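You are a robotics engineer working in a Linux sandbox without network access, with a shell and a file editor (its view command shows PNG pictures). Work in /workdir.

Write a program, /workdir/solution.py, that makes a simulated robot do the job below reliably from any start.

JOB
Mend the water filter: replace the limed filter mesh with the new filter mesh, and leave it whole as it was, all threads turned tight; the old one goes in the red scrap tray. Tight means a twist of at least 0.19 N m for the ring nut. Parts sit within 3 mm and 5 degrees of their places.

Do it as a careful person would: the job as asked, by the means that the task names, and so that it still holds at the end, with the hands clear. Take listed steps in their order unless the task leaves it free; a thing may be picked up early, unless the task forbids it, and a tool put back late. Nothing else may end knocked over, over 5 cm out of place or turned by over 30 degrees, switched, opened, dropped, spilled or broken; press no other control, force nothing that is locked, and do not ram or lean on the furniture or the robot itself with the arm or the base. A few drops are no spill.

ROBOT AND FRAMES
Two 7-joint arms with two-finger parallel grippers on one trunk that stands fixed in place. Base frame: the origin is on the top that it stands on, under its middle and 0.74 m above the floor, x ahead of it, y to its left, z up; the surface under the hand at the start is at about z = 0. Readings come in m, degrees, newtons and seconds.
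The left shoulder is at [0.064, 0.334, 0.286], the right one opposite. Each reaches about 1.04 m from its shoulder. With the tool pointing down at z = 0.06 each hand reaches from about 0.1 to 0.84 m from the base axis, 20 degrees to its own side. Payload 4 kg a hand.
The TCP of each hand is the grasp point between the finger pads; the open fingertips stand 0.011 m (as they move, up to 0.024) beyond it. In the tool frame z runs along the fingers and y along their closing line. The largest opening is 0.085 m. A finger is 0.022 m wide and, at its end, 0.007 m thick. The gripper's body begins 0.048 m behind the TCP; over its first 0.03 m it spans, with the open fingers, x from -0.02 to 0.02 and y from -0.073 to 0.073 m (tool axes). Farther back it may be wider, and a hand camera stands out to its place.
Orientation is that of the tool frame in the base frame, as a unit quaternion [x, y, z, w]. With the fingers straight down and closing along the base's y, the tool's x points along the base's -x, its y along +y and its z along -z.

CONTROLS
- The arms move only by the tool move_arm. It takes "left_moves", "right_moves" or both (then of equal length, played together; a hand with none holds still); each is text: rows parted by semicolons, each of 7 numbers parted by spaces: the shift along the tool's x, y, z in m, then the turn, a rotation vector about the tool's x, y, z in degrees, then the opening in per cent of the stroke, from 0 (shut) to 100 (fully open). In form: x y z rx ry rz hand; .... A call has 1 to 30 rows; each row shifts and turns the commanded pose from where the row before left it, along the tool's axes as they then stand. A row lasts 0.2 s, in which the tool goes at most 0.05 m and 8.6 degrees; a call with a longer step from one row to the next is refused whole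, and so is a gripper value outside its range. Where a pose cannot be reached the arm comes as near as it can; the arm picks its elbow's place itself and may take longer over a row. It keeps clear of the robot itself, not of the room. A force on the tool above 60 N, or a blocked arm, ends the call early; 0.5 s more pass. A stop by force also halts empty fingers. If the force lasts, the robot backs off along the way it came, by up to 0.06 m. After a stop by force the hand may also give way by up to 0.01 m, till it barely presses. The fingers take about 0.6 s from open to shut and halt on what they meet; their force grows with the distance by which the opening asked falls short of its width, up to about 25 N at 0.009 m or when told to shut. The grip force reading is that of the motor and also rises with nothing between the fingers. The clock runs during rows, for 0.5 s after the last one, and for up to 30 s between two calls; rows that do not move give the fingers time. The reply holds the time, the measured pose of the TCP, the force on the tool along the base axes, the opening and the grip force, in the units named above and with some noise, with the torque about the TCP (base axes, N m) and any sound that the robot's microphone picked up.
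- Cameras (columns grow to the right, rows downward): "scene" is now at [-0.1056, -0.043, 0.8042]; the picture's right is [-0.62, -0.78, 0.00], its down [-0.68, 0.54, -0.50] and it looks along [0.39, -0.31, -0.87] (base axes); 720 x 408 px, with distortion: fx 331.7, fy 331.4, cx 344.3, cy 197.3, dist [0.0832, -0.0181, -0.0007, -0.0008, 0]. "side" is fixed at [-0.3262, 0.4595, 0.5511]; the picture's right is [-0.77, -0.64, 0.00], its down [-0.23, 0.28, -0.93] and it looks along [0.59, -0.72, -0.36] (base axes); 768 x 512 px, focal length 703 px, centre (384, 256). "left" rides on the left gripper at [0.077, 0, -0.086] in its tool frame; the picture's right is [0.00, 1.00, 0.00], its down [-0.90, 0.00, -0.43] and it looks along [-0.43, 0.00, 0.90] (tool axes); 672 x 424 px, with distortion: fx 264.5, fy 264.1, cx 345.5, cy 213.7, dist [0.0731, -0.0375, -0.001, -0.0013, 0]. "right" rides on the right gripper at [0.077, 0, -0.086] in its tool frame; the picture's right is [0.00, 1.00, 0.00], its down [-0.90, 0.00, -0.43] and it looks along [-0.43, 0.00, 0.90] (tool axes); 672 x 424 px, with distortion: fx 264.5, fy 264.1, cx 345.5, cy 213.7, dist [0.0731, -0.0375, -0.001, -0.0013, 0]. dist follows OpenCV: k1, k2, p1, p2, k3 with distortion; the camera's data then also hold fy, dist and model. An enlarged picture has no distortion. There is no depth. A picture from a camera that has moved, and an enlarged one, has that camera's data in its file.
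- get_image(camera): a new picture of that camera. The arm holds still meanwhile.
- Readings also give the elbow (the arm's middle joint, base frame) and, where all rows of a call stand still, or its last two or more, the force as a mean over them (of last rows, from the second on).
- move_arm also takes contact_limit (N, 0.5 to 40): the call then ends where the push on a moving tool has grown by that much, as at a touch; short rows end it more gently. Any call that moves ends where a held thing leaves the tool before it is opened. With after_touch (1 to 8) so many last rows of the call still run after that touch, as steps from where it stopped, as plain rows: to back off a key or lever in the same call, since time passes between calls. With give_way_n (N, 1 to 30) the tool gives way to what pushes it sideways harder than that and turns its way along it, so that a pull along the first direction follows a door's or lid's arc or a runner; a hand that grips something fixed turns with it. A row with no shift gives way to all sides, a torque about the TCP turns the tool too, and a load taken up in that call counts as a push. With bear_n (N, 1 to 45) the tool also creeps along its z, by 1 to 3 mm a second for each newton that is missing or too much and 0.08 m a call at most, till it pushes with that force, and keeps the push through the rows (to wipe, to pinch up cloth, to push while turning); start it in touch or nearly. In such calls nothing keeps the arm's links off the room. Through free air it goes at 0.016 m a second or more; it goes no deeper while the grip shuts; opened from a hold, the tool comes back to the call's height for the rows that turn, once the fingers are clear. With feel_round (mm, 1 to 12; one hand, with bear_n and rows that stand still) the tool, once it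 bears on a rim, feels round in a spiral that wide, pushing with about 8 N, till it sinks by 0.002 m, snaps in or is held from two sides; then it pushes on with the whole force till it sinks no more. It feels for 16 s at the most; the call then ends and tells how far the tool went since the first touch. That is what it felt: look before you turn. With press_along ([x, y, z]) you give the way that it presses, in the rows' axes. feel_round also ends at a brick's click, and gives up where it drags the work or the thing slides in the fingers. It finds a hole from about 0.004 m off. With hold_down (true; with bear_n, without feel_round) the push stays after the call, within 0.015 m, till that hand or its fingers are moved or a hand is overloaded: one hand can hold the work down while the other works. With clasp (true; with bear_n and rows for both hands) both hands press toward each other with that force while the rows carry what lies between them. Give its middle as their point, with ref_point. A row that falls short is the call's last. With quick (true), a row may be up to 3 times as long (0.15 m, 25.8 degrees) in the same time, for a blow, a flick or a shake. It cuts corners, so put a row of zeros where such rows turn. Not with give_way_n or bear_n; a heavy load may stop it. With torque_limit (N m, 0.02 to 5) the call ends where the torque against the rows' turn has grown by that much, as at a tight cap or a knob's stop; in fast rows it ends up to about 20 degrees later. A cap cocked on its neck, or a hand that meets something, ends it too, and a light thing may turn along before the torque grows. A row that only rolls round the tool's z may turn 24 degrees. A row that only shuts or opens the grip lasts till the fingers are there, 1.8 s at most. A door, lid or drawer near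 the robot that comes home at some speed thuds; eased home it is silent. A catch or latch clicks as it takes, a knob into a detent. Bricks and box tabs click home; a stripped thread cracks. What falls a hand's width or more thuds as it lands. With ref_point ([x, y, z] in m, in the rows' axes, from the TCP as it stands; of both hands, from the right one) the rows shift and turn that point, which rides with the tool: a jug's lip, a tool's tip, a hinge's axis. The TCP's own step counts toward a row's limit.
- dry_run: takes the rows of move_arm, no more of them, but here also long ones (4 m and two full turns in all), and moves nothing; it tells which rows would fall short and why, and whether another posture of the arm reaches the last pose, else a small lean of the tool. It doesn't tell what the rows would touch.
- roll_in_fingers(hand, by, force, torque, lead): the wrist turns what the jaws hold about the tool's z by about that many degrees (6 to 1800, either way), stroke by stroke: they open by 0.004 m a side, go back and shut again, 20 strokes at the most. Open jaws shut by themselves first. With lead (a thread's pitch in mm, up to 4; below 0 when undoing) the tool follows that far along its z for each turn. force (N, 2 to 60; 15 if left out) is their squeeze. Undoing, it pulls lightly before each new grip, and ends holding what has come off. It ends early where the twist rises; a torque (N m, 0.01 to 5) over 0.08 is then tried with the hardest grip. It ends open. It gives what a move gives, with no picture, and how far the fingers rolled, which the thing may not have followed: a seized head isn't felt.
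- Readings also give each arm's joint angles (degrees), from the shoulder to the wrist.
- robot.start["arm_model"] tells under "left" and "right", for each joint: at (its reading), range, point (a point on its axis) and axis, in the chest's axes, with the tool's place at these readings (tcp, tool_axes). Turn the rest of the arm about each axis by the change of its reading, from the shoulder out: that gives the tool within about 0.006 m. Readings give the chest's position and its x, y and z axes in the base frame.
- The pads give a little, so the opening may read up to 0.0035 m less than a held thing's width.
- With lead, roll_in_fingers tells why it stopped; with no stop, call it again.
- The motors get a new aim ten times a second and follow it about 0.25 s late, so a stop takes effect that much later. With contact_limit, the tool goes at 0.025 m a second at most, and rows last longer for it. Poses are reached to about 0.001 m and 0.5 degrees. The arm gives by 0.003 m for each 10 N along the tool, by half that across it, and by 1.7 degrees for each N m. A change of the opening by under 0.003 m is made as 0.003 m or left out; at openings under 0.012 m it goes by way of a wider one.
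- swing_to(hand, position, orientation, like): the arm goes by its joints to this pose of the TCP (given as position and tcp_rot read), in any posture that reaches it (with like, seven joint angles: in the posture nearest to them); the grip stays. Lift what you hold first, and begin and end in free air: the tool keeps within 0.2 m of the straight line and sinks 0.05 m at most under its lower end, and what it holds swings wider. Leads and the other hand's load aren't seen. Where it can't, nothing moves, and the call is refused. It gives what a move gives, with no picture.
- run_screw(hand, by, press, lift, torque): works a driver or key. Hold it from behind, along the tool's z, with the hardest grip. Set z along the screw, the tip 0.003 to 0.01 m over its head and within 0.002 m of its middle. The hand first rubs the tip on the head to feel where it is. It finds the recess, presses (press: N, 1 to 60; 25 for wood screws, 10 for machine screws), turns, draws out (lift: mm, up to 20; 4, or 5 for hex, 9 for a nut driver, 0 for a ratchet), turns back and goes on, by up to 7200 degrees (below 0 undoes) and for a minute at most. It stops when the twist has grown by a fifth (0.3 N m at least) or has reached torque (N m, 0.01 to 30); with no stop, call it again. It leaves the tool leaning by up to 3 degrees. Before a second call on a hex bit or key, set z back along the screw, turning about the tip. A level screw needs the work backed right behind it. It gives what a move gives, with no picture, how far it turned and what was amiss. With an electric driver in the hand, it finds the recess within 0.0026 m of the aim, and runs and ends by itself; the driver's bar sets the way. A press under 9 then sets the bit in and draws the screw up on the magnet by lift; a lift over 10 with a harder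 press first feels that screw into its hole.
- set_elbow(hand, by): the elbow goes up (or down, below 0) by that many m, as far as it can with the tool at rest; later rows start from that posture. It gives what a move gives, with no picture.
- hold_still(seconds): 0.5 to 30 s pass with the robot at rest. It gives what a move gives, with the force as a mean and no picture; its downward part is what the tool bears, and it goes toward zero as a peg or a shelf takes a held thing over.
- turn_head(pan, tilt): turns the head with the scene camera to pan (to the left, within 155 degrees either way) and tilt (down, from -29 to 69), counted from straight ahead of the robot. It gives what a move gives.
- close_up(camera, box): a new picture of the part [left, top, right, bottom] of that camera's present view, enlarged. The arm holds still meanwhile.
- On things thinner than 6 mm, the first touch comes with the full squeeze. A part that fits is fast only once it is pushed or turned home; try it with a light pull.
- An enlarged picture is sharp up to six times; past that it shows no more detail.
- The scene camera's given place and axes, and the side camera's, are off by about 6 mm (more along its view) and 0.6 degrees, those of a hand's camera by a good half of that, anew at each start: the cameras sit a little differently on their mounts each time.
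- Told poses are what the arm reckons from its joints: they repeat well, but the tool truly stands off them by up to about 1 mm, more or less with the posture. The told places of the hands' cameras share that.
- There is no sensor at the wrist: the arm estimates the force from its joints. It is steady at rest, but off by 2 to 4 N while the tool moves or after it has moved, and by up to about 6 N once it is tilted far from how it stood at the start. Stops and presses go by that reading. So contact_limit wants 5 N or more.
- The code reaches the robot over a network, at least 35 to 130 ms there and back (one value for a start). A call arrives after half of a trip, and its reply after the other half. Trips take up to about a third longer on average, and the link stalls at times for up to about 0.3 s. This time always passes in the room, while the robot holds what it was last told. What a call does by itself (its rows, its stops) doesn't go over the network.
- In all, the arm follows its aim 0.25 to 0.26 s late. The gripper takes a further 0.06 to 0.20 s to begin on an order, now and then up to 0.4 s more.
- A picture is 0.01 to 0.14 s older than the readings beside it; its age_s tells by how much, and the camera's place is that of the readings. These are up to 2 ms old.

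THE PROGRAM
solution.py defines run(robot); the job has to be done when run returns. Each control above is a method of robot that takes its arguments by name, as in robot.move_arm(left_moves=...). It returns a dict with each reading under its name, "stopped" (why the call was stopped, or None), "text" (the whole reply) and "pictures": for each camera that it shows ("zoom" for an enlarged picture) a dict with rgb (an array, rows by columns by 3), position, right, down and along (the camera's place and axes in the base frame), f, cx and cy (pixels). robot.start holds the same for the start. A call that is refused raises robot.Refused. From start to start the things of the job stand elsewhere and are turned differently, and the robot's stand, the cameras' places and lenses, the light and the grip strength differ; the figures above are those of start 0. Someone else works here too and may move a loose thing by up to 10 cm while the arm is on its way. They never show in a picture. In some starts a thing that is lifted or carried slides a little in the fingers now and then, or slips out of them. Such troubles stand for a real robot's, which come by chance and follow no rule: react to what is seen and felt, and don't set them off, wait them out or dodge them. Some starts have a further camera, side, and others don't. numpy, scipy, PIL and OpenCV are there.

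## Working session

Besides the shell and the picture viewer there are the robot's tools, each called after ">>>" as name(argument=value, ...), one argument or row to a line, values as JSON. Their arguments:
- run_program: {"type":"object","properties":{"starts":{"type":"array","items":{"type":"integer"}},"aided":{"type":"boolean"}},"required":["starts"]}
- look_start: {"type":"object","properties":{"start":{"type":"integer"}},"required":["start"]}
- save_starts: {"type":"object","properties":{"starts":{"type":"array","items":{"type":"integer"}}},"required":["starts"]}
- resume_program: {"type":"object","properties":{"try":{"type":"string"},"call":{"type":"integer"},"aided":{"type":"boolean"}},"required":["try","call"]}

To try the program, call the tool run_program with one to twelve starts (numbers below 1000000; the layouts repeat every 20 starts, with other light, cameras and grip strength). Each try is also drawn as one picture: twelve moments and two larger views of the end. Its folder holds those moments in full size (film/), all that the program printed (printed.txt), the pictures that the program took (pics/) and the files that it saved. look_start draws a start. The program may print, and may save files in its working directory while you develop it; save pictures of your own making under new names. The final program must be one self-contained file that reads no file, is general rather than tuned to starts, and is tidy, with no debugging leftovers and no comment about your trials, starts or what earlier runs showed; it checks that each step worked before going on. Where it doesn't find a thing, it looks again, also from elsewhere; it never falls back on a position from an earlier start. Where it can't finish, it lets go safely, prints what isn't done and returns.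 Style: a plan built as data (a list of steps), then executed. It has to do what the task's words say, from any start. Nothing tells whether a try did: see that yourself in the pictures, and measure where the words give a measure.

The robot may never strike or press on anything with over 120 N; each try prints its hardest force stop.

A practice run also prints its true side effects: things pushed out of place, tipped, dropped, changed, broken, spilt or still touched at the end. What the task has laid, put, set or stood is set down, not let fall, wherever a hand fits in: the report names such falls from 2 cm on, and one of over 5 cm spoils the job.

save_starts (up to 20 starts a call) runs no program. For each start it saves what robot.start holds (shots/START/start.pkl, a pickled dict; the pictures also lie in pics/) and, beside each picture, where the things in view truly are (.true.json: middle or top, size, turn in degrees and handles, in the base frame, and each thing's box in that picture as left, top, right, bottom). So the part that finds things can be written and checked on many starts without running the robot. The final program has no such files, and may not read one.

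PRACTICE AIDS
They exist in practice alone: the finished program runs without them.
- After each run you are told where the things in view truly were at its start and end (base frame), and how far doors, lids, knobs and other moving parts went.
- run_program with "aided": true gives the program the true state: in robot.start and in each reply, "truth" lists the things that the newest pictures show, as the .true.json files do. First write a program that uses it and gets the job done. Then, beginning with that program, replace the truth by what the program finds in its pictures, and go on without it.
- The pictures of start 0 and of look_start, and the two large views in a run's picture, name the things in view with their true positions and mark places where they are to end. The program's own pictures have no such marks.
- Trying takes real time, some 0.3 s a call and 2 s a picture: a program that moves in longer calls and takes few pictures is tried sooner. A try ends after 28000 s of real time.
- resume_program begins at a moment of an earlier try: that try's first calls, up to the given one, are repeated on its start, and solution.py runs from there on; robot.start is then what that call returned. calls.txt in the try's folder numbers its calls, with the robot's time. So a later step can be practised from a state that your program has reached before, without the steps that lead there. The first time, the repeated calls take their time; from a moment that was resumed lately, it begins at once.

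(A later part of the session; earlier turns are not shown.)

```bash
cd /workdir && ls runs | tail -5 && cat runs/014_start10/log.txt | head -150
```

```text
012_start6
013_start1
013_start4
014_start1
014_start10
   1     0 == move the hands out of the view
   5    15 == look over the bench
   7    17 == measure the filter
  24    45 calib right 5 [-0.5  1.6  1.6] [-0.1  0.2  0.1] [350.6  83.7  60. ] misfit 0.26 [0.69, 0.35, 0.36, 0.47, 0.47, 0.19, 0.52, 0.25, 0.25, 0.42, 0.18, 0.42, 0.5, 0.21, 0.5] [0.35, 0.085, 0.052]
  24    45 == unscrew the ring nut and put it aside
  28    49 look r ring nut [351.  84.  44.] shift [0.4 0.2 0.9] err [ 1.  -1.1  0.4] tilt 0/0 [0.48] cpu 0
  32   123 ['fingers rolled: -600.0'] [1, 0]
  38   140 stop roll_in_fingers it has come off its thread and is still held
  38   140 ['fingers rolled: -200.0'] [1, 0]
  41   143 hand ring nut [-1.7  0.  29.8] slid [-3.1  0.   6.3] lean 2.1 err [ 0.4  1.9 -4.8] tilt 2/0 [0.46, 0.45, 0.45, 0.46]
  46   155 hand ring nut [-4.4  0.  30.9] slid [-2.7  0.   1.1] lean 1.9 err [-2.9 -2.  -6.2] tilt 0/2 [0.49, 0.49, 0.49, 0.49]
  49   162 touch z 0.0259
  53   165 look r ring nut [494. -40.   0.] shift [4.2 0.8 5.1] err [ 1.3 -1.5 -0.5] tilt 0/0 [0.75, 0.75, 0.75] cpu 1
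  53   165 == lift off the bowl and put it aside
  57   170   seal [0. 0.] [0.32]
  57   170 look r filter bowl [350.  83.  45.] shift [-0.4 -1.  -1.3] err [ 0.2 -1.3 -1.3] tilt 0/0 [0.32, 0.6] cpu 0
  64   182 hand filter bowl [-0.1  0.  45.9] slid [0. 0. 0.] lean -0.2 err [-0.8 -1.8 -2. ] tilt 0/1 [0.34, 0.34, 0.34, 0.31]
  67   186 hand filter bowl [-0.3  0.  45.4] slid [-0.2  0.  -0.5] lean -0.4 err [-0.1 -1.5 -1.7] tilt 0/0 [0.42, 0.4, 0.36, 0.39]
  70   193 touch z 0.0445
  74   196 look r filter bowl [261. 240.   0.] shift [0.5 0.7 0.9] err [ 0.1 -0.9  0. ] tilt 0/0 [0.7, 0.7, 0.7] cpu 1
  74   196 == put the limed mesh in the scrap tray
  78   201   seal [ 0.2 -0.4] [0.62]
  78   201 look r limed filter mesh [350.  83.  42.] shift [-0.3 -1.  -1.2] err [ 0.3 -1.3 -1.2] tilt 0/0 [0.62, 0.74] cpu 0
  85   212 hand limed filter mesh [-0.4  0.  47.3] slid [-0.6  0.   2.2] lean -2.0 err [-0.8 -2.6 -3.5] tilt 2/0 [0.45, 0.45, 0.45, 0.45]
  88   217 tray True [158.9  63.5] [132.  162.5] [0.16, 0.07, 0.018]
  89   217 hand limed filter mesh [ 0.   0.  46.1] slid [ 0.4  0.  -1.2] lean -1.5 err [-0.2 -1.9 -2.2] tilt 1/2 [0.57, 0.57, 0.57, 0.57]
  91   224 touch z 0.0482
  95   228 look r limed filter mesh [158.  66.   4.] shift [0.6 0.3 1.9] err [-0.1 -1.   0. ] tilt 0/0 [0.77, 0.77, 0.77] cpu 1
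  96   228 tray True [158.6  62.8] [133.2 164. ] [0.16, 0.07, 0.018]
  96   228 == fit the new mesh
 105   249 look l new filter mesh [884. 178.   0.] shift [-17.5   8.4   0. ] err [2.7 0.9 0. ] tilt 0/0 [0.98, 0.98, 0.98] cpu 1
 105   249 ## To fit the new mesh: the new filter mesh is not quite where it was thought to be; going on from there.
 116   274 look r new filter mesh [882. 176.   0.] shift [-1.8 -2.3  0. ] err [ 0.9 -1.5  0. ] tilt 0/0 [0.88, 0.88, 0.88] cpu 1
 122   285 hand new filter mesh [-28.2   0.   19.2] slid [ 9.   0.  -7.1] lean 49.0 err [-2.2 -2.6 11.5] tilt 6/1 [0.43, 0.52, 0.58, 0.47]
 126   294 hand new filter mesh [-31.    0.   41.2] slid [-2.8  0.  21.9] lean 38.6 err [-1.7  7.1 -6. ] tilt 10/6 [0.64, 0.81, 0.9, 0.9]
 129   301 touch z 0.047
 133   304 look r new filter mesh [504. 186.   0.] shift [  3.8 -14.3   4.5] err [ 0.1 -1.   0. ] tilt 0/0 [0.89, 0.89, 0.89] cpu 1
 138   311 look r new filter mesh [504. 185.   0.] shift [ 0.4 -0.6  0. ] err [ 0.5 -1.6  0. ] tilt 0/0 [0.85, 0.85, 0.85] cpu 1
 145   323 hand new filter mesh [ 1.7  0.  41.6] slid [ 1.7  0.  -2.7] lean 0.7 err [0.8 0.7 3. ] tilt 1/0 [0.44, 0.46, 0.49, 0.49]
 148   328 hand new filter mesh [ 3.3  0.  37.6] slid [ 1.6  0.  -3.9] lean 1.1 err [1.5 1.8 6.4] tilt 0/1 [0.47, 0.44, 0.47, 0.47]
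 148   328   seal [-0.1 -0. ] [0.65]
 151   334 touch z 0.0983
 152   335 touch z 0.0982
 153   340 stop move_arm stopped in row 15 (right hand): it sank and bears again, or is held from two sides; the commanded pose is now the measured one
 153   340 ['the right tool went since the first touch: [0.0011, 0.003, -0.0109]'] 
 155   340 hand new filter mesh [ 1.7  0.  37.7] slid [-1.6  0.   0. ] lean 3.1 err [1.6 1.9 6.8] tilt 3/0 [0.49, 0.5, 0.5, 0.5]
 156   343 ## To fit the new mesh: the new filter mesh did not go home; going on from there.
 159   344 hand new filter mesh [ 3.7  0.  37.8] slid [1.9 0.  0.1] lean 1.2 err [2.1 2.  7.3] tilt 2/3 [0.47, 0.45, 0.45, 0.45]
 159   344   seal [0.1 0. ] [0.63]
 162   350 touch z 0.0991
 163   352 touch z 0.0991
 164   356 stop move_arm stopped in row 15 (right hand): it sank and bears again, or is held from two sides; the commanded pose is now the measured one
 164   356 ['the right tool went since the first touch: [0.0011, 0.0025, -0.0114]'] 
 166   356 hand new filter mesh [ 3.3  0.  38.2] slid [-0.4  0.   0.4] lean 1.2 err [1.2 2.  6.7] tilt 1/2 [0.51, 0.52, 0.51, 0.52]
 167   359 ## To fit the new mesh: the new filter mesh did not go home; going on from there.
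 170   361 hand new filter mesh [-1.   0.  47.4] slid [-4.3  0.   9.2] lean -1.6 err [-0.8 -2.8 -3.2] tilt 3/2 [0.46, 0.55, 0.55, 0.51]
 170   361   seal [-0.4 -0.2] [0.65]
 173   368 touch z 0.0877
 177   371   seal [0.8 0.3] [0.65]
 177   371 look r new filter mesh [351.  83.  43.] shift [ 1.5 -0.1  2.2] err [ 0.2 -1.8 -0.5] tilt 0/0 [0.65, 0.76] cpu 0
 177   371 == fit the bowl
 181   376 look r filter bowl [261. 240.   0.] shift [-0.  -0.2  0. ] err [ 0.1 -1.1  0. ] tilt 0/0 [0.7, 0.7, 0.7] cpu 1
 188   388 hand filter bowl [ 0.2  0.  46.3] slid [-0.2  0.   0.7] lean -0.2 err [ 0.1 -0.9 -0.6] tilt 0/0 [0.41, 0.41, 0.4, 0.39]
 191   392 hand filter bowl [ 0.2  0.  46.3] slid [0. 0. 0.] lean -0.2 err [-0.1 -1.4 -1.1] tilt 0/0 [0.33, 0.29, 0.33, 0.33]
 194   400 touch z 0.0918
 198   403   seal [0. 0.] [0.33]
 198   403 look r filter bowl [351.  83.  45.] shift [ 0.9 -0.4 -0.7] err [-0.1 -1.4 -1.1] tilt 0/0 [0.33, 0.59] cpu 0
 198   403 == put the ring nut on
 202   408 look r ring nut [494. -40.   0.] shift [ 0.  -0.4  0. ] err [ 1.4 -1.9 -0.5] tilt 0/0 [0.76, 0.76, 0.76] cpu 1
 208   419 hand ring nut [-4.6  0.  30.3] slid [-4.7  0.   6.4] lean 2.4 err [-3.5 -2.2 -6.1] tilt 3/0 [0.45, 0.45, 0.45, 0.41]
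 211   423 hand ring nut [-3.6  0.  27.7] slid [ 1.   0.  -2.6] lean 1.4 err [-1.3 -3.  -4. ] tilt 1/2 [0.49, 0.49, 0.49, 0.45]
 214   430 touch z 0.1211
 215   431 touch z 0.1213
 216   438 stop move_arm stopped in row 15 (right hand): it sank and bears again, or is held from two sides; the commanded pose is now the measured one
 216   438 ['the right tool went since the first touch: [-0.002, -0.001, -0.0483]'] 
 220   441 look r ring nut [350.  83.  48.] shift [1.8 1.3 2.4] err [ 0.5 -2.  -1.7] tilt 0/0 [0.51] cpu 0
 220   441 == tighten the ring nut
 224   444 look r ring nut [351.  83.  50.] shift [0.4 0.2 2.2] err [ 0.9 -1.7  0.5] tilt 0/0 [0.49] cpu 0
 228   499 ['fingers rolled: 600.0'] [1, 0]
 229   515 stop roll_in_fingers the twist at the wrist rose to the torque asked for
 229   515 ['fingers rolled: 107.0'] [-59, 0]
 234   523 look r ring nut [351.  83.  43.] shift [-0.3  0.2 -1.6] err [ 0.6 -1.5 -0.1] tilt 0/0 [0.49] cpu 0
 234   523 == draw the hands clear
 236   530 ## The filter is mended.
 236   530 cpu 41.518137945
```

```bash
cd /workdir && cat src/10_head.py src/20_picture.py src/25_outline.py
```

```text
"""Mend the water filter: ring nut, bowl and limed mesh come off; the new mesh, bowl and nut go on.

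Lengths are in metres and angles in degrees, in the base frame. A hand's pose is
[x, y, z, heading, tilt]: the heading is the compass direction of the camera side of the hand,
and the tilt leans the fingers toward it, about their closing line.
"""
from contextlib import suppress
from dataclasses import dataclass
from itertools import islice

import cv2
import numpy as np
from scipy import ndimage, optimize
from scipy.spatial.transform import Rotation

UP = np.array([0.0, 0.0, 1.0])
STROKE = 0.085


class Trouble(Exception):
    """A step cannot be finished."""


class Setback(Exception):
    """Something did not go as meant: the step begins anew from how things now stand."""


# ---------------------------------------------------------------------------- the parts

@dataclass(frozen=True)
class Shape:
    """What a camera sees of a round thing.

    A ring is (radius, height, end, outer): it shows whole from beyond its end (1 the top, -1 the
    foot), and an outer one also shows on the side toward the camera. A wall is (radius, from, to).
    """
    colour: str
    rings: tuple
    walls: tuple = ()
    paint: tuple = ()   # rings that lie on faces of its colour

    @property
    def middle(self):
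        return max(ring[1] for ring in self.rings) / 2


def mesh_shape(colour):
    return Shape(colour,
                 rings=((0.0125, 0.0534, 1, 1), (0.0077, 0.054, 1, 0), (0.0125, 0.046, 0, 1),
                        (0.0125, 0.0006, -1, 1), (0.0077, 0.0, -1, 0), (0.0125, 0.008, 0, 1)),
                 walls=((0.0125, 0.0, 0.008), (0.0116, 0.008, 0.046), (0.0125, 0.046, 0.054)),
                 paint=((0.01, 0.054, 1, 0), (0.0125, 0.05, 0, 1), (0.01, 0.0, -1, 0), (0.0125, 0.004, 0, 1)))


NUT_SHAPE = Shape("blue", rings=((0.0282, 0.017, 1, 1), (0.0195, 0.017, 1, 0), (0.0185, 0.016, 1, 0), (0.0282, 0.0, -1, 1)),
                  paint=((0.0235, 0.017, 1, 0), (0.028, 0.008, 0, 1)))
BOWL_SHAPE = Shape("clear", rings=((0.015, 0.066, 1, 1), (0.018, 0.063, 1, 1), (0.0225, 0.009, 0, 1), (0.018, 0.009, 0, 1)),
                   walls=((0.018, 0.009, 0.063),))
SEAL_SHAPE = Shape("red", rings=((0.0185, 0.0, 1, 0), (0.0215, 0.0, 1, 0)), paint=((0.02, 0.0, 1, 0),))
RING_POINTS = 36


@dataclass(frozen=True)
class Part:
    name: str
    shape: Shape
    height: float
    radius: float       # at its widest
    width: float        # where the fingers take it
    grip: float         # height of the grasp point above its foot
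    seat: float         # height of its foot when it is put on the filter head
    over: float         # height of what it must be lifted over there

    @property
    def opening(self):
        return min(self.width + 0.035, STROKE)


NUT = Part("ring nut", NUT_SHAPE, 0.017, 0.029, 0.058, 0.0235, 0.0495, 0.112)
BOWL = Part("filter bowl", BOWL_SHAPE, 0.066, 0.0225, 0.036, 0.046, 0.046, 0.097)
OLD_MESH = Part("limed filter mesh", mesh_shape("beige"), 0.054, 0.0125, 0.025, 0.045, 0.043, 0.055)
NEW_MESH = Part("new filter mesh", mesh_shape("green"), 0.054, 0.0125, 0.025, 0.045, 0.043, 0.055)

NUT_TIGHT_Z = 0.043     # foot of the ring nut when it is screwed home
NUT_PITCH_MM = 3.0
NUT_TORQUE = 0.4        # N m, well above the 0.19 asked for
HEAD_RADIUS, HEAD_HEIGHT, SPIGOT_TOP, SEAL_Z = 0.08, 0.04, 0.055, 0.052
TRAY_RADIUS, TRAY_RIM, TRAY_FLOOR = 0.095, 0.035, 0.004


@dataclass
class Place:
    """Where a part is: the middle of its foot, and the direction from there to its top."""
    foot: np.ndarray
    axis: np.ndarray

    def at(self, height):
        return self.foot + height * self.axis

    @property
    def upright(self):
        return self.axis[2] > 0.9


def standing(xy, z=0.0):
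    return Place(np.array([xy[0], xy[1], z], float), UP)


# ---------------------------------------------------------------------------- geometry

def unit(v):
    return v / np.linalg.norm(v, axis=-1, keepdims=True)


def wrap(angle):
    return (angle + 180.0) % 360.0 - 180.0


def level(heading):
    """The level unit vector of a compass direction."""
    a = np.radians(heading)
    return np.stack([np.cos(a), np.sin(a), np.zeros_like(a)], -1)


def bearing(v):
    return np.degrees(np.arctan2(v[..., 1], v[..., 0]))


def axes_of(pose):
    """The tool's x, y and z, as the columns of a matrix, for one pose or many."""
    ahead, tilt = level(pose[..., 3]), np.radians(pose[..., 4:5])
    x = np.cos(tilt) * ahead + np.sin(tilt) * UP
    z = np.sin(tilt) * ahead - np.cos(tilt) * UP
    return np.stack([x, np.cross(z, x), z], -1)


def shifted(pose, by):
    return pose + np.concatenate([by, np.zeros(np.shape(by)[:-1] + (2,))], -1)


def drawn_back(pose, by):
    """The pose moved back along the fingers."""
    return shifted(pose, -by * axes_of(pose)[..., 2])


def string_of_balls(start, end, count):
    steps = np.linspace(0.0, 1.0, count)[:, None]
    return np.asarray(start)[..., None, :] * (1 - steps) + np.asarray(end)[..., None, :] * steps


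# ---------------------------------------------------------------------------- pictures

class Picture:
    """A picture with its camera; mount is the camera's error: shift and turn, in its own axes."""

    def __init__(self, data, mount=np.zeros(6)):
        self.data = data
        self.rgb = np.asarray(data["rgb"], np.float32)
        self.size = np.array(self.rgb.shape[1::-1])
        self.focal = np.array([data["f"], data.get("fy", data["f"])])
        self.centre = np.array([data["cx"], data["cy"]])
        self.dist = np.array(data.get("dist", np.zeros(5)), float)
        self.remount(mount)

    def remount(self, mount):
        self.mount = mount
        told = np.column_stack([self.data["right"], self.data["down"], self.data["along"]])
        self.origin = self.data["position"] + told @ mount[:3]
        self.axes = told @ Rotation.from_rotvec(mount[3:]).as_matrix()

    def project(self, points):
        local = (points - self.origin) @ self.axes
        flat = local[..., :2] / np.maximum(local[..., 2:], 1e-3)
        x, y = flat[..., 0], flat[..., 1]
        k1, k2, p1, p2, _ = self.dist
        r2 = np.minimum(x * x + y * y, 2.5)
        gain = 1 + r2 * (k1 + k2 * r2)
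        bent = np.stack([x * gain + 2 * p1 * x * y + p2 * (r2 + 2 * x * x),
                         y * gain + 2 * p2 * x * y + p1 * (r2 + 2 * y * y)], -1)
        return self.centre - 0.5 + self.focal * bent

    def on_level(self, pixels, z):
        """The points at height z that these pixels show."""
        flat = (np.reshape(pixels, (-1, 1, 2)) + 0.5 - self.centre) / self.focal
        flat = cv2.undistortPoints(flat.astype(np.float64), np.eye(3), self.dist)[:, 0]
        rays = np.column_stack([flat, np.ones(len(flat))]) @ self.axes.T
        points = self.origin + rays * ((z - self.origin[2]) / np.minimum(rays[:, 2:], -1e-3))
        return points.reshape(np.shape(pixels)[:-1] + (3,))

    def pixel_size(self, point):
        """How many metres a pixel spans at this point."""
        return float((point - self.origin) @ self.axes[:, 2] / self.focal[0])

    def shows(self, pixels):
        return np.all((pixels >= 1) & (pixels <= self.size - 2), axis=-1)

    def cover(self, balls, margin=0.0):
        """A mask of the pixels that these balls hide."""
        mask = np.zeros(self.rgb.shape[:2], np.uint8)
        shell = unit(np.array([(x, y, z) for x in (-1, 0, 1) for y in (-1, 0, 1) for z in (-1, 0, 1) if x or y or z], float))
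        for ball in balls:
            if (ball[:3] - self.origin) @ self.axes[:, 2] > ball[3] + margin + 0.01:
                pixels = self.project(ball[:3] + (1.05 * ball[3] + margin) * shell)
                cv2.fillConvexPoly(mask, cv2.convexHull(np.clip(pixels, -5000, 5000).round().astype(np.int32)), 1)
        return mask > 0

    def logs(self, blur):
        """The logarithms of red, green and blue: in them, light and colour cast are plain offsets."""
        return np.log(cv2.GaussianBlur(self.rgb, (0, 0), blur) + 10.0)


def sample(image, pixels):
    """The values of an image, of one channel or several, at pixels between its own."""
    flat = np.clip(pixels.reshape(-1, 2), -10, 10000).astype(np.float32)
    rows = np.vstack([flat, np.zeros((-len(flat) % 1024, 2), np.float32)]).reshape(-1, 1024, 2)
    values = cv2.remap(image.astype(np.float32, copy=False), rows, None, cv2.INTER_LINEAR, borderMode=cv2.BORDER_REPLICATE)
    return values.reshape((-1,) + image.shape[2:])[:len(flat)].reshape(pixels.shape[:-1] + image.shape[2:])


def hue(logs, colour):
    """How strongly each pixel has the colour; the bench is near 0 and the colour itself near 1."""
    red, green, blue = np.moveaxis(logs, -1, 0)
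    return {"blue": lambda: (blue - 0.5 * (red + green) - 0.25) / 0.6,
            "green": lambda: (green - np.maximum(red, blue) + 0.12) / 0.65,
            "red": lambda: (red - np.maximum(green, blue) + 0.2) / 0.9,
            "beige": lambda: (np.minimum(red, green + 0.2) - blue + 0.3) / 0.75}[colour]()


def disc(radius):
    return cv2.getStructuringElement(cv2.MORPH_ELLIPSE, (2 * int(radius) + 1,) * 2)


class BenchView:
    """A picture of the whole bench, sorted into bare bench, the robot, and things."""

    def __init__(self, picture, robot_balls):
        self.picture = picture
        self.robot = picture.cover(robot_balls, 0.012)
        logs = picture.logs(1.0)
        probes = picture.project(np.array([(x, y, 0.0) for x in np.linspace(0.0, 0.45, 19) for y in np.linspace(-0.3, 0.3, 25)]))
        probes = probes[picture.shows(probes)]
        bench = np.median(sample(logs, probes), axis=0)
        self.logs = picture.logs(0.7) - bench + np.log([125.0, 155.0, 175.0])
        shade = (logs - bench).mean(axis=-1)
        tint = np.linalg.norm(logs - bench - shade[..., None], axis=-1)
        self.plain = (tint < 0.085) & (shade > -0.55) & (shade < 0.35)
        # Painted lines and small parts do not break the bench up.
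        cell = picture.pixel_size(np.array([0.2, 0.0, 0.0]))
        solid = cv2.morphologyEx(self.plain.astype(np.uint8), cv2.MORPH_OPEN, disc(0.008 / cell))
        labels, _ = ndimage.label(cv2.morphologyEx(solid, cv2.MORPH_CLOSE, disc(0.018 / cell)))
        hits = np.bincount(labels[probes[:, 1].astype(int), probes[:, 0].astype(int)])
        hits[0] = 0
        self.bare = np.isin(labels, np.flatnonzero(hits > 0.05 * len(probes)))
        self.plain &= self.bare

    def patches(self, colour, z, areas, reach):
        """The points at height z of patches of a colour that have bench round them, the likeliest first."""
        labels, count = ndimage.label(cv2.morphologyEx((hue(self.logs, colour) > 0.5).astype(np.uint8), cv2.MORPH_CLOSE, disc(2)))
        found = []
        for label in range(1, count + 1):
            pixels = np.argwhere(labels == label)[:, ::-1].astype(float)
            points = self.picture.on_level(pixels, z)
            middle = np.median(points, axis=0)
            area = len(pixels) * self.picture.pixel_size(middle) ** 2
            if not areas[0] < area < areas[1] or np.linalg.norm(middle[:2]) > 1.3:
                continue
            ring = self.picture.project(middle + reach * level(np.arange(0.0, 360.0, 10.0)))
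            open_view = self.picture.shows(ring) & (sample(self.robot, ring) < 0.5)
            share = sample(self.bare, ring)[open_view].sum() / max(open_view.sum(), 6)
            if share > 0.4:
                found.append((share * np.sqrt(area), points))
        return [points for _, points in sorted(found, key=lambda item: -item[0])]



# ---------------------------------------------------------------------------- outlines of round parts

class Sight:
    """A picture made ready for laying the outline of a part on it."""

    def __init__(self, picture, shape):
        self.picture, self.shape = picture, shape
        logs = picture.logs(1.0)
        gy, gx = np.gradient(logs, axis=(0, 1))
        # An edge's direction is kept as twice its angle, so that it is the same from either side.
        turn = ((gx + 1j * gy) ** 2).sum(axis=-1)
        strength = np.sqrt(np.abs(turn)).astype(np.float32)
        across = np.dstack([np.cos(np.angle(turn) / 2), np.sin(np.angle(turn) / 2)])
        grid = np.dstack(np.meshgrid(*map(np.arange, picture.size)))
        crest = (strength >= sample(strength, grid + across)) & (strength >= sample(strength, grid - across))
        turn *= crest / (np.abs(turn) + (3.0 * np.median(strength)) ** 2 + 1e-9)
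        self.edges = np.dstack([turn.real, turn.imag]).astype(np.float32)
        self.paint = np.clip(2.0 * hue(logs, shape.colour) - 0.4, 0.0, 1.0) if shape.paint else None
        self.blurred = {}

    def trace(self, feet, axes, rings, walls=()):
        """Pixels along rings and walls of parts at many places, their directions, and which of them show."""
        view = self.picture.origin - feet
        above = np.sum(view * axes, -1, keepdims=True)
        aside = np.linalg.norm(view - above * axes, axis=-1, keepdims=True) + 1e-9
        front = (view - above * axes) / aside
        radius, height, end, outer = np.repeat(np.array(rings, float), RING_POINTS, axis=0).T
        angle = np.tile(np.arange(0.5, RING_POINTS) * 2 * np.pi / RING_POINTS, (len(feet), len(rings)))
        shows = (end * (above - height) > 0) | (outer * (aside * np.cos(angle) - radius) > 0) | (self.shape.colour == "clear")
        for wall_radius, low, high in walls:
            heights = np.repeat(np.arange(low + 0.0015, high, 0.003), 2)
            graze = np.arccos(np.minimum(wall_radius / aside, 1.0)) * (-1) ** np.arange(len(heights))
            radius, height = np.append(radius, np.full(len(heights), wall_radius)), np.append(height, heights)
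            angle, shows = np.hstack([angle, graze]), np.hstack([shows, graze != 0])
        cos, sin = np.cos(angle)[..., None], np.sin(angle)[..., None]
        front, side, axes = front[:, None], np.cross(axes, front)[:, None], axes[:, None]
        points = feet[:, None] + height[:, None] * axes + radius[:, None] * (cos * front + sin * side)
        onward = cos * side - sin * front
        onward[:, len(rings) * RING_POINTS:] = axes
        pixels = self.picture.project(points)
        return pixels, self.picture.project(points + 1e-4 * onward) - pixels, shows

    def match(self, feet, axes, blur):
        """How well edges and colour bear out a part at each of many places, from 0 to 1."""
        if blur not in self.blurred:
            self.blurred[blur] = cv2.GaussianBlur(self.edges, (0, 0), blur) * 2.5 * blur
        pixels, onward, shows = self.trace(feet, axes, self.shape.rings, self.shape.walls)
        normal = -(unit(onward + 1e-12) @ [1.0, 1j]) ** 2
        field = sample(self.blurred[blur], pixels)
        agree = np.tanh(field[..., 0] * normal.real + field[..., 1] * normal.imag) / np.tanh(1.0)
        score = np.sum(agree * shows * self.picture.shows(pixels), -1) / np.maximum(shows.sum(-1), 1)
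        if self.paint is not None:
            pixels, _, shows = self.trace(feet, axes, self.shape.paint)
            painted = np.sum(sample(self.paint, pixels) * shows * self.picture.shows(pixels), -1) / np.maximum(shows.sum(-1), 1)
            score = np.maximum(score, 0.0) * np.minimum(painted + 0.4, 1.0) * np.minimum(4.0 * painted, 1.0)
        return score

    def fit(self, place, reach, shifts=np.eye(3), turns=()):
        """Shift and turn the outline from a place till it fits best; give that place and its match."""
        middle = self.shape.middle
        freedom = np.array([(*way, 0, 0, 0) for way in shifts] + [(0, 0, 0, *way / 0.025) for way in turns])

        def places(rows):
            moves = rows @ freedom
            axes = Rotation.from_rotvec(moves[:, 3:]).apply(place.axis)
            return place.at(middle) + moves[:, :3] - middle * axes, axes

        random = np.random.default_rng(0)
        best, spread = np.zeros(len(freedom)), np.eye(len(freedom)) * reach ** 2
        widest = np.clip(0.4 * reach / self.picture.pixel_size(place.at(middle)), 1.2, 6.0)
        for blur in np.repeat(np.geomspace(widest, 1.2, 3), (6, 5, 9)):
            steps = random.standard_normal((60, len(best))) @ np.linalg.cholesky(spread).T
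            steps = np.vstack([steps, -steps])
            good = steps[np.argsort(-self.match(*places(best + steps), blur))[:15]]
            best = best + good.mean(axis=0)
            spread = 0.45 * spread + 0.55 * good.T @ good / len(good)
        feet, axes = places(best[None])
        return Place(feet[0], axes[0]), float(self.match(feet, axes, 1.2)[0])

    def best(self, middles, axes, step, **freedom):
        """Fit from the likeliest of many places, which lie a step apart; give the best place and its match."""
        pixels = self.picture.project(middles)
        worth = self.picture.shows(pixels) & ((middles - self.picture.origin) @ self.picture.axes[:, 2] > 0.04)
        if worth.any():
            cell = np.median([self.picture.pixel_size(middle) for middle in middles[worth][::50]])
            signs = self.paint > 0.5 if self.paint is not None else np.linalg.norm(cv2.GaussianBlur(self.edges, (0, 0), 2), axis=-1) > 0.08
            worth &= sample(ndimage.distance_transform_edt(~signs), pixels) * cell < 0.025
        if not worth.any():
            return None, 0.0
        feet, axes = middles[worth] - self.shape.middle * axes[worth], axes[worth]
        blur = float(np.clip(0.4 * step / cell, 1.2, 6.0))
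        scores = np.concatenate([self.match(feet[k:k + 2000], axes[k:k + 2000], blur) for k in range(0, len(feet), 2000)])
        fits = []
        for _ in range(3):
            k = scores.argmax()
            fits.append(self.fit(Place(feet[k], axes[k]), 0.6 * step, **freedom))
            scores[np.linalg.norm(feet - feet[k], axis=-1) < 2 * step] = -1.0
        return max(fits, key=lambda fit: fit[1])

    def on_level(self, part, near, reach, lying=False):
        """Look for a part that stands or lies within reach of a point, on that point's level."""
        step = 0.004 if lying else 0.003
        offsets = np.arange(-reach, reach + step, step)
        points = near + np.array([(x, y, 0.0) for x in offsets for y in offsets if np.hypot(x, y) <= reach])
        if not lying:
            return self.best(points + self.shape.middle * UP, np.tile(UP, (len(points), 1)), step)
        axes = unit(level(np.arange(0.0, 360.0, 15.0)) - (part.radius - part.width / 2) / part.height * UP)
        middles = points + (part.radius + part.width / 2) / 2 * UP
        return self.best(np.repeat(middles, len(axes), axis=0), np.tile(axes, (len(points), 1)), step, turns=(UP,))
```

```bash
cd /workdir && cat src/30_arm.py src/40_room.py
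```

```text
# ---------------------------------------------------------------------------- the robot's body

# Balls (x, y, z, radius) that cover a hand with its cameras and wrist, in the tool frame.
HAND_BALLS = np.array([
    (0, 0.048, -0.045, 0.026), (0, -0.048, -0.045, 0.026), (0, 0.035, -0.075, 0.03),
    (0, -0.035, -0.075, 0.03), (0, 0, -0.09, 0.04), (0.078, 0, -0.095, 0.03),
    (-0.05, 0, -0.085, 0.028), (0, 0, -0.135, 0.043), (0.055, 0.025, -0.15, 0.026),
    (0.055, -0.025, -0.15, 0.026), (0, 0, -0.19, 0.043), (0, 0, -0.25, 0.05), (0, 0, -0.31, 0.058)])
# The mast of the head, with its foot, in the base frame.
MAST_BALLS = np.vstack([
    string_of_balls((0, 0, 0.1, 0.026), (-0.2, 0, 0.78, 0.026), 18),
    [(0, 0, 0.03, 0.052), (0.043, 0.012, 0.095, 0.026), (0.043, -0.012, 0.095, 0.026), (-0.06, 0, 0.095, 0.045)]])


def ball_gaps(first, second):
    """The least gap between two sets of balls, for each of many poses."""
    apart = np.linalg.norm(first[..., :, None, :3] - second[..., None, :, :3], axis=-1)
    return (apart - first[..., :, None, 3] - second[..., None, :, 3]).min(axis=(-1, -2))


def with_radius(points, radius):
    return np.concatenate([points, np.broadcast_to(np.asarray(radius)[..., None], points.shape[:-1] + (1,))], -1)


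def carried(poses, balls):
    """Balls of the tool frame, as they lie in the base frame at these poses."""
    return with_radius(poses[..., None, :3] + np.einsum("...ij,kj->...ki", axes_of(poses), balls[:, :3]), balls[:, 3])


class Link:
    """The line to the robot; it keeps the newest readings."""

    def __init__(self, robot):
        self.robot = robot
        self.readings = robot.start

    def call(self, control, **arguments):
        reply = getattr(self.robot, control)(**arguments)
        if "left_position" in reply:
            self.readings = reply
        return reply

    def enlarged(self, camera, whole, centre, radius):
        """A new picture of what lies round a point, given the camera's whole view."""
        half = whole.size / 2 * np.clip(2 * radius / whole.pixel_size(centre) / whole.size[1], 1 / 6, 1.0)
        middle = np.clip(whole.project(centre), half, whole.size - half)
        box = [int(edge) for edge in np.concatenate([middle - half, middle + half])]
        return Picture(self.call("close_up", camera=camera, box=box)["pictures"]["zoom"], whole.mount)


class Arm:
    """One arm: its reach, its readings and its moves."""

    def __init__(self, link, side):
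        self.link, self.side = link, side
        start = link.robot.start
        model = start["arm_model"][side]
        points = np.array(model["point"]) + start["chest position"]
        self.shoulder = np.array([*points[0, :2], points[1, 2]])
        self.upper_arm = np.linalg.norm(points[3] - points[1])
        self.forearm = np.linalg.norm(points[5] - points[3])
        self.hand_length = np.linalg.norm(np.array(model["tcp"]) - model["point"][5])
        self.roll_sign = -np.sign(np.dot(model["axis"][6], model["tool_axes"][2]))
        self.outward = np.sign(self.shoulder[1])
        self.column = np.vstack([with_radius(string_of_balls(self.shoulder * (1, 1, 0), self.shoulder, 8), 0.05),
                                 [(*self.shoulder, 0.07)]])
        self.opening = self.width
        self.take_bearings()

    # readings

    def reading(self, name):
        return np.array(self.link.readings[f"{self.side}_{name}"])

    @property
    def position(self):
        return self.reading("position")

    @property
    def axes(self):
        return Rotation.from_quat(self.reading("tcp_rot")).as_matrix()

    @property
    def width(self):
        return float(self.reading("gripper_width"))

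    @property
    def pose(self):
        """The pose that the hand was sent to."""
        heading = bearing(self.aim_axes[:, 1]) + 90.0
        z = self.aim_axes[:, 2]
        return np.array([*self.aim, heading, np.degrees(np.arctan2(z @ level(heading), -z[2]))])

    def take_bearings(self):
        """Count further rows from where the tool is now."""
        self.aim, self.aim_axes = self.position, self.axes

    def azimuth(self, point):
        return bearing(point[..., :3] - self.shoulder)

    def twist(self):
        """How far the hand is turned from facing away from the shoulder, as the wrist has wound it."""
        pose = self.pose
        wound = self.roll_sign * self.reading("joint angles")[6]
        return wound + wrap(pose[3] - self.azimuth(pose) - wound)

    def polar(self, pose, twist=None):
        """A pose as the arm sees it from its shoulder: radius, azimuth, height, twist and tilt."""
        azimuth = self.azimuth(pose)
        twist = wrap(pose[3] - azimuth) if twist is None else twist
        return np.array([np.linalg.norm(pose[:2] - self.shoulder[:2]), azimuth, pose[2], twist, pose[4]])

    def unpolar(self, keys):
        radius, azimuth, height, twist, tilt = np.moveaxis(np.asarray(keys, float), -1, 0)
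        xy = self.shoulder[:2] + radius[..., None] * level(azimuth)[..., :2]
        return np.concatenate([xy, np.stack([height, azimuth + twist, tilt], -1)], -1)

    def sweep(self, keys):
        """Poses, a row apart, that swing round the shoulder through these polar keys and pause at each."""
        poses = [self.unpolar(keys[:1])]
        for start, end in zip(keys, keys[1:]):
            if np.abs(end - start).max() < 1e-6:
                continue
            radius, azimuth, height, twist, tilt = end - start
            length = np.linalg.norm([radius, np.radians(azimuth) * max(start[0], end[0]), height])
            count = int(max(length / 0.028, np.hypot(azimuth + twist, tilt) / 7.0)) + 1
            poses.append(self.unpolar(start + (end - start) * np.minimum(np.arange(1, count + 2) / count, 1.0)[:, None]))
        return np.vstack(poses)

    # the model

    def posture(self, poses):
        """Elbow, wrist and a reach margin (negative out of reach) for poses, with the elbow up."""
        axes = axes_of(poses)
        wrist = poses[..., :3] - self.hand_length * axes[..., 2]
        span = np.linalg.norm(wrist - self.shoulder, axis=-1, keepdims=True)
        along = (wrist - self.shoulder) / span
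        hinge = unit(np.cross(UP, along))
        near = (self.upper_arm ** 2 - self.forearm ** 2 + span ** 2) / (2 * span)
        rise = np.sqrt(np.maximum(self.upper_arm ** 2 - near ** 2, 0.0))
        elbow = self.shoulder + near * along + rise * np.cross(along, hinge)
        forearm = unit(wrist - elbow)
        wrist_hinge = np.cross(forearm, axes[..., 2])
        bend = np.degrees(np.arctan2(np.sum(wrist_hinge * hinge, -1), np.sum(forearm * axes[..., 2], -1)))
        fold = np.degrees(np.arccos(np.clip(np.sum(forearm * axes[..., 2], -1), -1, 1)))
        roll = np.degrees(np.arccos(np.clip(-np.sum(unit(wrist_hinge) * axes[..., 1], -1), -1, 1)))
        span = span[..., 0]
        slack = 0.002 * np.minimum(np.minimum(bend - 5.0, 115.0 - fold), 160.0 - roll)
        reach = np.minimum(span - 0.25, self.upper_arm + self.forearm - 0.008 - span)
        return elbow, wrist, np.minimum(reach, slack)

    def hand_balls(self, poses, opening):
        """Balls that cover the hand and its fingers at these poses."""
        y = opening / 2 + 0.006
        return carried(poses, np.vstack([HAND_BALLS, [(0, side * y, z, 0.013) for side in (-1, 1) for z in (0.006, -0.012)]]))

    def link_balls(self, elbow, wrist):
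        shoulder = np.broadcast_to(self.shoulder, elbow.shape)
        return (with_radius(string_of_balls(shoulder, elbow, 7)[..., 1:, :], 0.052),
                with_radius(string_of_balls(elbow, wrist, 6), 0.048))

    def body(self):
        """Balls that cover the whole arm as it stands."""
        links = self.link_balls(self.reading("elbow"), self.position - self.hand_length * self.axes[:, 2])
        return np.vstack([self.column, *links, self.hand_balls(self.pose, self.width)])

    # moves

    def rows(self, poses):
        """The rows that lead from the present aim through these poses."""
        rows, point, axes = [], self.aim, self.aim_axes
        for pose in poses:
            turn = Rotation.from_matrix(axes.T @ axes_of(pose)).as_rotvec(degrees=True)
            rows.append([*(axes.T @ (pose[:3] - point)), *turn])
            point, axes = pose[:3], axes_of(pose)
        return rows

    def moves(self, rows):
        percent = np.clip(100.0 * self.opening / STROKE, 0.0, 100.0)
        text = "; ".join(" ".join(f"{value:.6f}" for value in [*row, percent]) for row in rows)
        return {f"{self.side}_moves": text}

    def in_reach(self, poses):
        """Whether the robot itself finds that it can pass through these poses."""
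        picked = np.unique(np.linspace(0, len(poses) - 1, min(len(poses), 30)).round().astype(int))
        return "fall short" not in self.link.call("dry_run", **self.moves(self.rows(poses[picked])))["text"]

    def follow(self, poses, **limits):
        """Pass through the poses, a row for each; tell whether the last one was reached."""
        for piece in np.array_split(poses, -(-len(poses) // 30)):
            reply = self.link.call("move_arm", **self.moves(self.rows(piece)), **limits)
            miss = self.position - piece[-1, :3]
            if reply["stopped"] or np.linalg.norm(miss) > 0.012:
                self.take_bearings()
                return False
            self.aim, self.aim_axes = piece[-1, :3], axes_of(piece[-1])
        # The aim is only known from the readings after a stop, so let them correct it bit by bit.
        self.aim = self.aim + 0.25 * miss
        skew = Rotation.from_matrix(self.aim_axes.T @ self.axes).as_rotvec()
        self.aim_axes = self.aim_axes @ Rotation.from_rotvec(0.25 * skew).as_matrix()
        return np.linalg.norm(miss) < 0.004

    def line(self, goal, step):
        start = self.pose
        change = goal - start
        change[3] = wrap(change[3])
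        count = int(max(np.linalg.norm(change[:3]) / step, np.linalg.norm(change[3:]) / 6.0)) + 1
        return start + change * np.minimum(np.arange(1, count + 2) / count, 1.0)[:, None]

    def move(self, goal, step=0.015):
        """Go straight to a pose nearby."""
        return self.follow(self.line(goal, step))

    def settle(self, goal):
        """Go to a pose nearby, as exactly as the readings tell."""
        for _ in range(3):
            self.take_bearings()
            if np.linalg.norm(self.aim - goal[:3]) < 0.0004 and np.abs(self.aim_axes - axes_of(goal)).max() < 0.008:
                break
            self.move(goal)

    def feel(self, goal, step=0.004, force=6.0):
        """Go straight toward a pose, but stop at a touch; tell whether the way was free."""
        return self.follow(self.line(goal, step), contact_limit=force)

    def fingers(self, opening):
        self.opening = opening
        self.link.call("move_arm", **self.moves([[0.0] * 6] * 2))

    def work(self, control, **arguments):
        """A control in which the arm finds its own way."""
        reply = self.link.call(control, **arguments)
        self.take_bearings()
        return reply

    def unwind(self):
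        """Turn the hand, where it is, till it faces away from the shoulder."""
        now = self.polar(self.pose, self.twist())
        self.follow(self.sweep([now, now * (1, 1, 1, 0, 1)]))
        self.lift_elbow()

    def lift_elbow(self):
        """Bring the elbow back up where turning the wrist has swung it aside."""
        elbow, _, _ = self.posture(self.pose)
        if np.linalg.norm(elbow - self.reading("elbow")) > 0.06:
            self.work("set_elbow", hand=self.side, by=float(elbow[2] - self.reading("elbow")[2] + 0.01))



# ---------------------------------------------------------------------------- finding a way

class Room:
    """What the arms must keep clear of, and the ways between."""

    CELL = 0.01
    CORNER = np.array([-0.3, -0.9, 0.0])
    CELLS = (150, 180, 48)
    TALLEST = 0.28      # taken for whatever hides the bench up to this height

    def __init__(self, arms, view, known):
        """Whatever is neither bare bench, nor the robot, nor one of the known things, is in the way."""
        self.arms = arms
        picture = view.picture
        blocked = ~(view.bare | view.robot | picture.cover(np.vstack([fill(*post[2:]) + (*post[:2], 0, 0) for post in known]), 0.015))
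        blocked = cv2.morphologyEx(blocked.astype(np.uint8), cv2.MORPH_OPEN, disc(2))
        points = self.CORNER + self.CELL * np.moveaxis(np.indices(self.CELLS), 0, -1)
        low = points[:, :, :int(self.TALLEST / self.CELL) + 1]
        pixels = picture.project(low)
        solid = (sample(blocked, pixels) > 0.5) | ~picture.shows(pixels)
        solid[..., 1:] |= sample(view.robot, pixels[:, :, 1:]) > 0.5
        solid &= np.linalg.norm(low[..., :2], axis=-1) > 0.12
        free = np.ones(self.CELLS, bool)
        free[..., :low.shape[2]] = ~np.cumprod(solid, axis=-1).astype(bool)
        self.distance = (ndimage.distance_transform_edt(free) - 0.5).astype(np.float32) * self.CELL
        plain = picture.shows(pixels[:, :, 0]) & (sample(view.plain & ~view.robot, pixels[:, :, 0]) > 0.5)
        self.spots = points[:, :, 0][ndimage.distance_transform_edt(plain) * self.CELL > 0.04]

    def gap_to_things(self, balls, posts):
        """The least gap from sets of balls to the things on the bench; a post is (x, y, radius, height)."""
        cells = np.moveaxis((balls[..., :3] - self.CORNER) / self.CELL, -1, 0)
        gaps = ndimage.map_coordinates(self.distance, cells, order=1, mode="nearest")
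        for x, y, radius, height in posts:
            aside = np.hypot(balls[..., 0] - x, balls[..., 1] - y) - radius
            gaps = np.minimum(gaps, np.hypot(np.maximum(aside, 0.0), np.maximum(balls[..., 2] - height, 0.0)))
        return (gaps - balls[..., 3]).min(axis=-1)

    def gap(self, arm, poses, opening, posts, load=np.zeros((0, 4))):
        """The least room that an arm has at each pose; negative where it touches or cannot reach."""
        elbow, wrist, reach = arm.posture(poses)
        upper_arm, forearm = arm.link_balls(elbow, wrist)
        hand = arm.hand_balls(poses, opening)
        above_bench = (hand[..., :len(HAND_BALLS), 2] - hand[..., :len(HAND_BALLS), 3]).min(axis=-1)
        hand = np.concatenate([hand, carried(poses, load)], -2)
        whole = np.concatenate([hand, upper_arm, forearm], -2)
        others = np.vstack([MAST_BALLS] + [other.body() for other in self.arms if other is not arm])
        return np.min([3.0 * reach, above_bench, self.gap_to_things(whole, posts), ball_gaps(whole, others),
                       ball_gaps(hand, arm.column), ball_gaps(hand, upper_arm)], axis=0)

    def routes(self, arm, goal, opening, posts, load):
        """Ways from where the hand is to a pose, the plain ones first: up, round the shoulder, and down."""
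        start, end = arm.polar(arm.pose, arm.twist()), arm.polar(goal)
        ends = np.array([arm.pose, goal])
        end_gaps = self.gap(arm, ends, opening, posts, load)

        def clear(*keys):
            poses = arm.sweep(keys)
            # Near its ends a way may be as tight as they are.
            away = np.linalg.norm(poses[:, None, :3] - ends[:, :3], axis=-1)
            needed = np.minimum((end_gaps + 0.1 * away).min(axis=-1), 0.02) - 0.003
            return np.all(self.gap(arm, poses, opening, posts, load) > needed)

        for height in max(start[2], end[2]) + np.arange(0.0, 0.13, 0.03):
            keys = [start, *(np.array([start, end]) * (1, 1, 0, 1, 1) + (0, 0, height, 0, 0)), end]
            if clear(*keys):
                yield arm.sweep(keys)
        leeway = np.array([0.2, 25.0, 0.0, 60.0, 20.0])
        low, high = np.minimum(start, end) - leeway, np.maximum(start, end) + leeway
        high[2] = 0.42
        for keys in grown_ways(start, end, low, high, clear):
            yield arm.sweep(keys)


def grown_ways(start, end, low, high, clear):
    """Chains of polar keys between two of them, found by growing a tree from each toward random keys."""
    random = np.random.default_rng(0)
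    metres = np.array([1.0, 0.008, 1.0, 0.0015, 0.004])

    def nearest(tree, key):
        lengths = np.linalg.norm(([chain[-1] for chain in tree] - key) * metres, axis=-1)
        return tree[lengths.argmin()], lengths.min()

    trees = [[start]], [[end]]
    for turn in range(3000):
        tree, facing = trees[turn % 2], trees[1 - turn % 2]
        target = random.uniform(low, high)
        chain, length = nearest(tree, target)
        key = chain[-1] + (target - chain[-1]) * min(1.0, random.uniform(0.02, 0.15) / length)
        if not clear(chain[-1], key):
            continue
        tree.append(chain + [key])
        other, _ = nearest(facing, key)
        if clear(key, other[-1]):
            keys = (tree[-1] + other[::-1])[::1 - 2 * (turn % 2)]
            short = [0]
            while short[-1] < len(keys) - 1:
                short.append(next((k for k in range(len(keys) - 1, short[-1] + 1, -1) if clear(keys[short[-1]], keys[k])), short[-1] + 1))
            yield [keys[k] for k in short]
            trees = [[start]], [[end]]


def fill(radius, height):
    """Balls that fill an upright cylinder standing on the origin."""
    size = min(radius, height / 2)
    rings = [(radius - size) * share * level(np.arange(0.0, 360.0, 20.0)) for share in (1.0, 0.5)]
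    middles = np.unique(np.vstack([*rings, np.zeros(3)]).round(3), axis=0)
    return np.vstack([with_radius(middles + z * UP, size) for z in np.linspace(0.6 * size, height - 0.6 * size, 3)])
```

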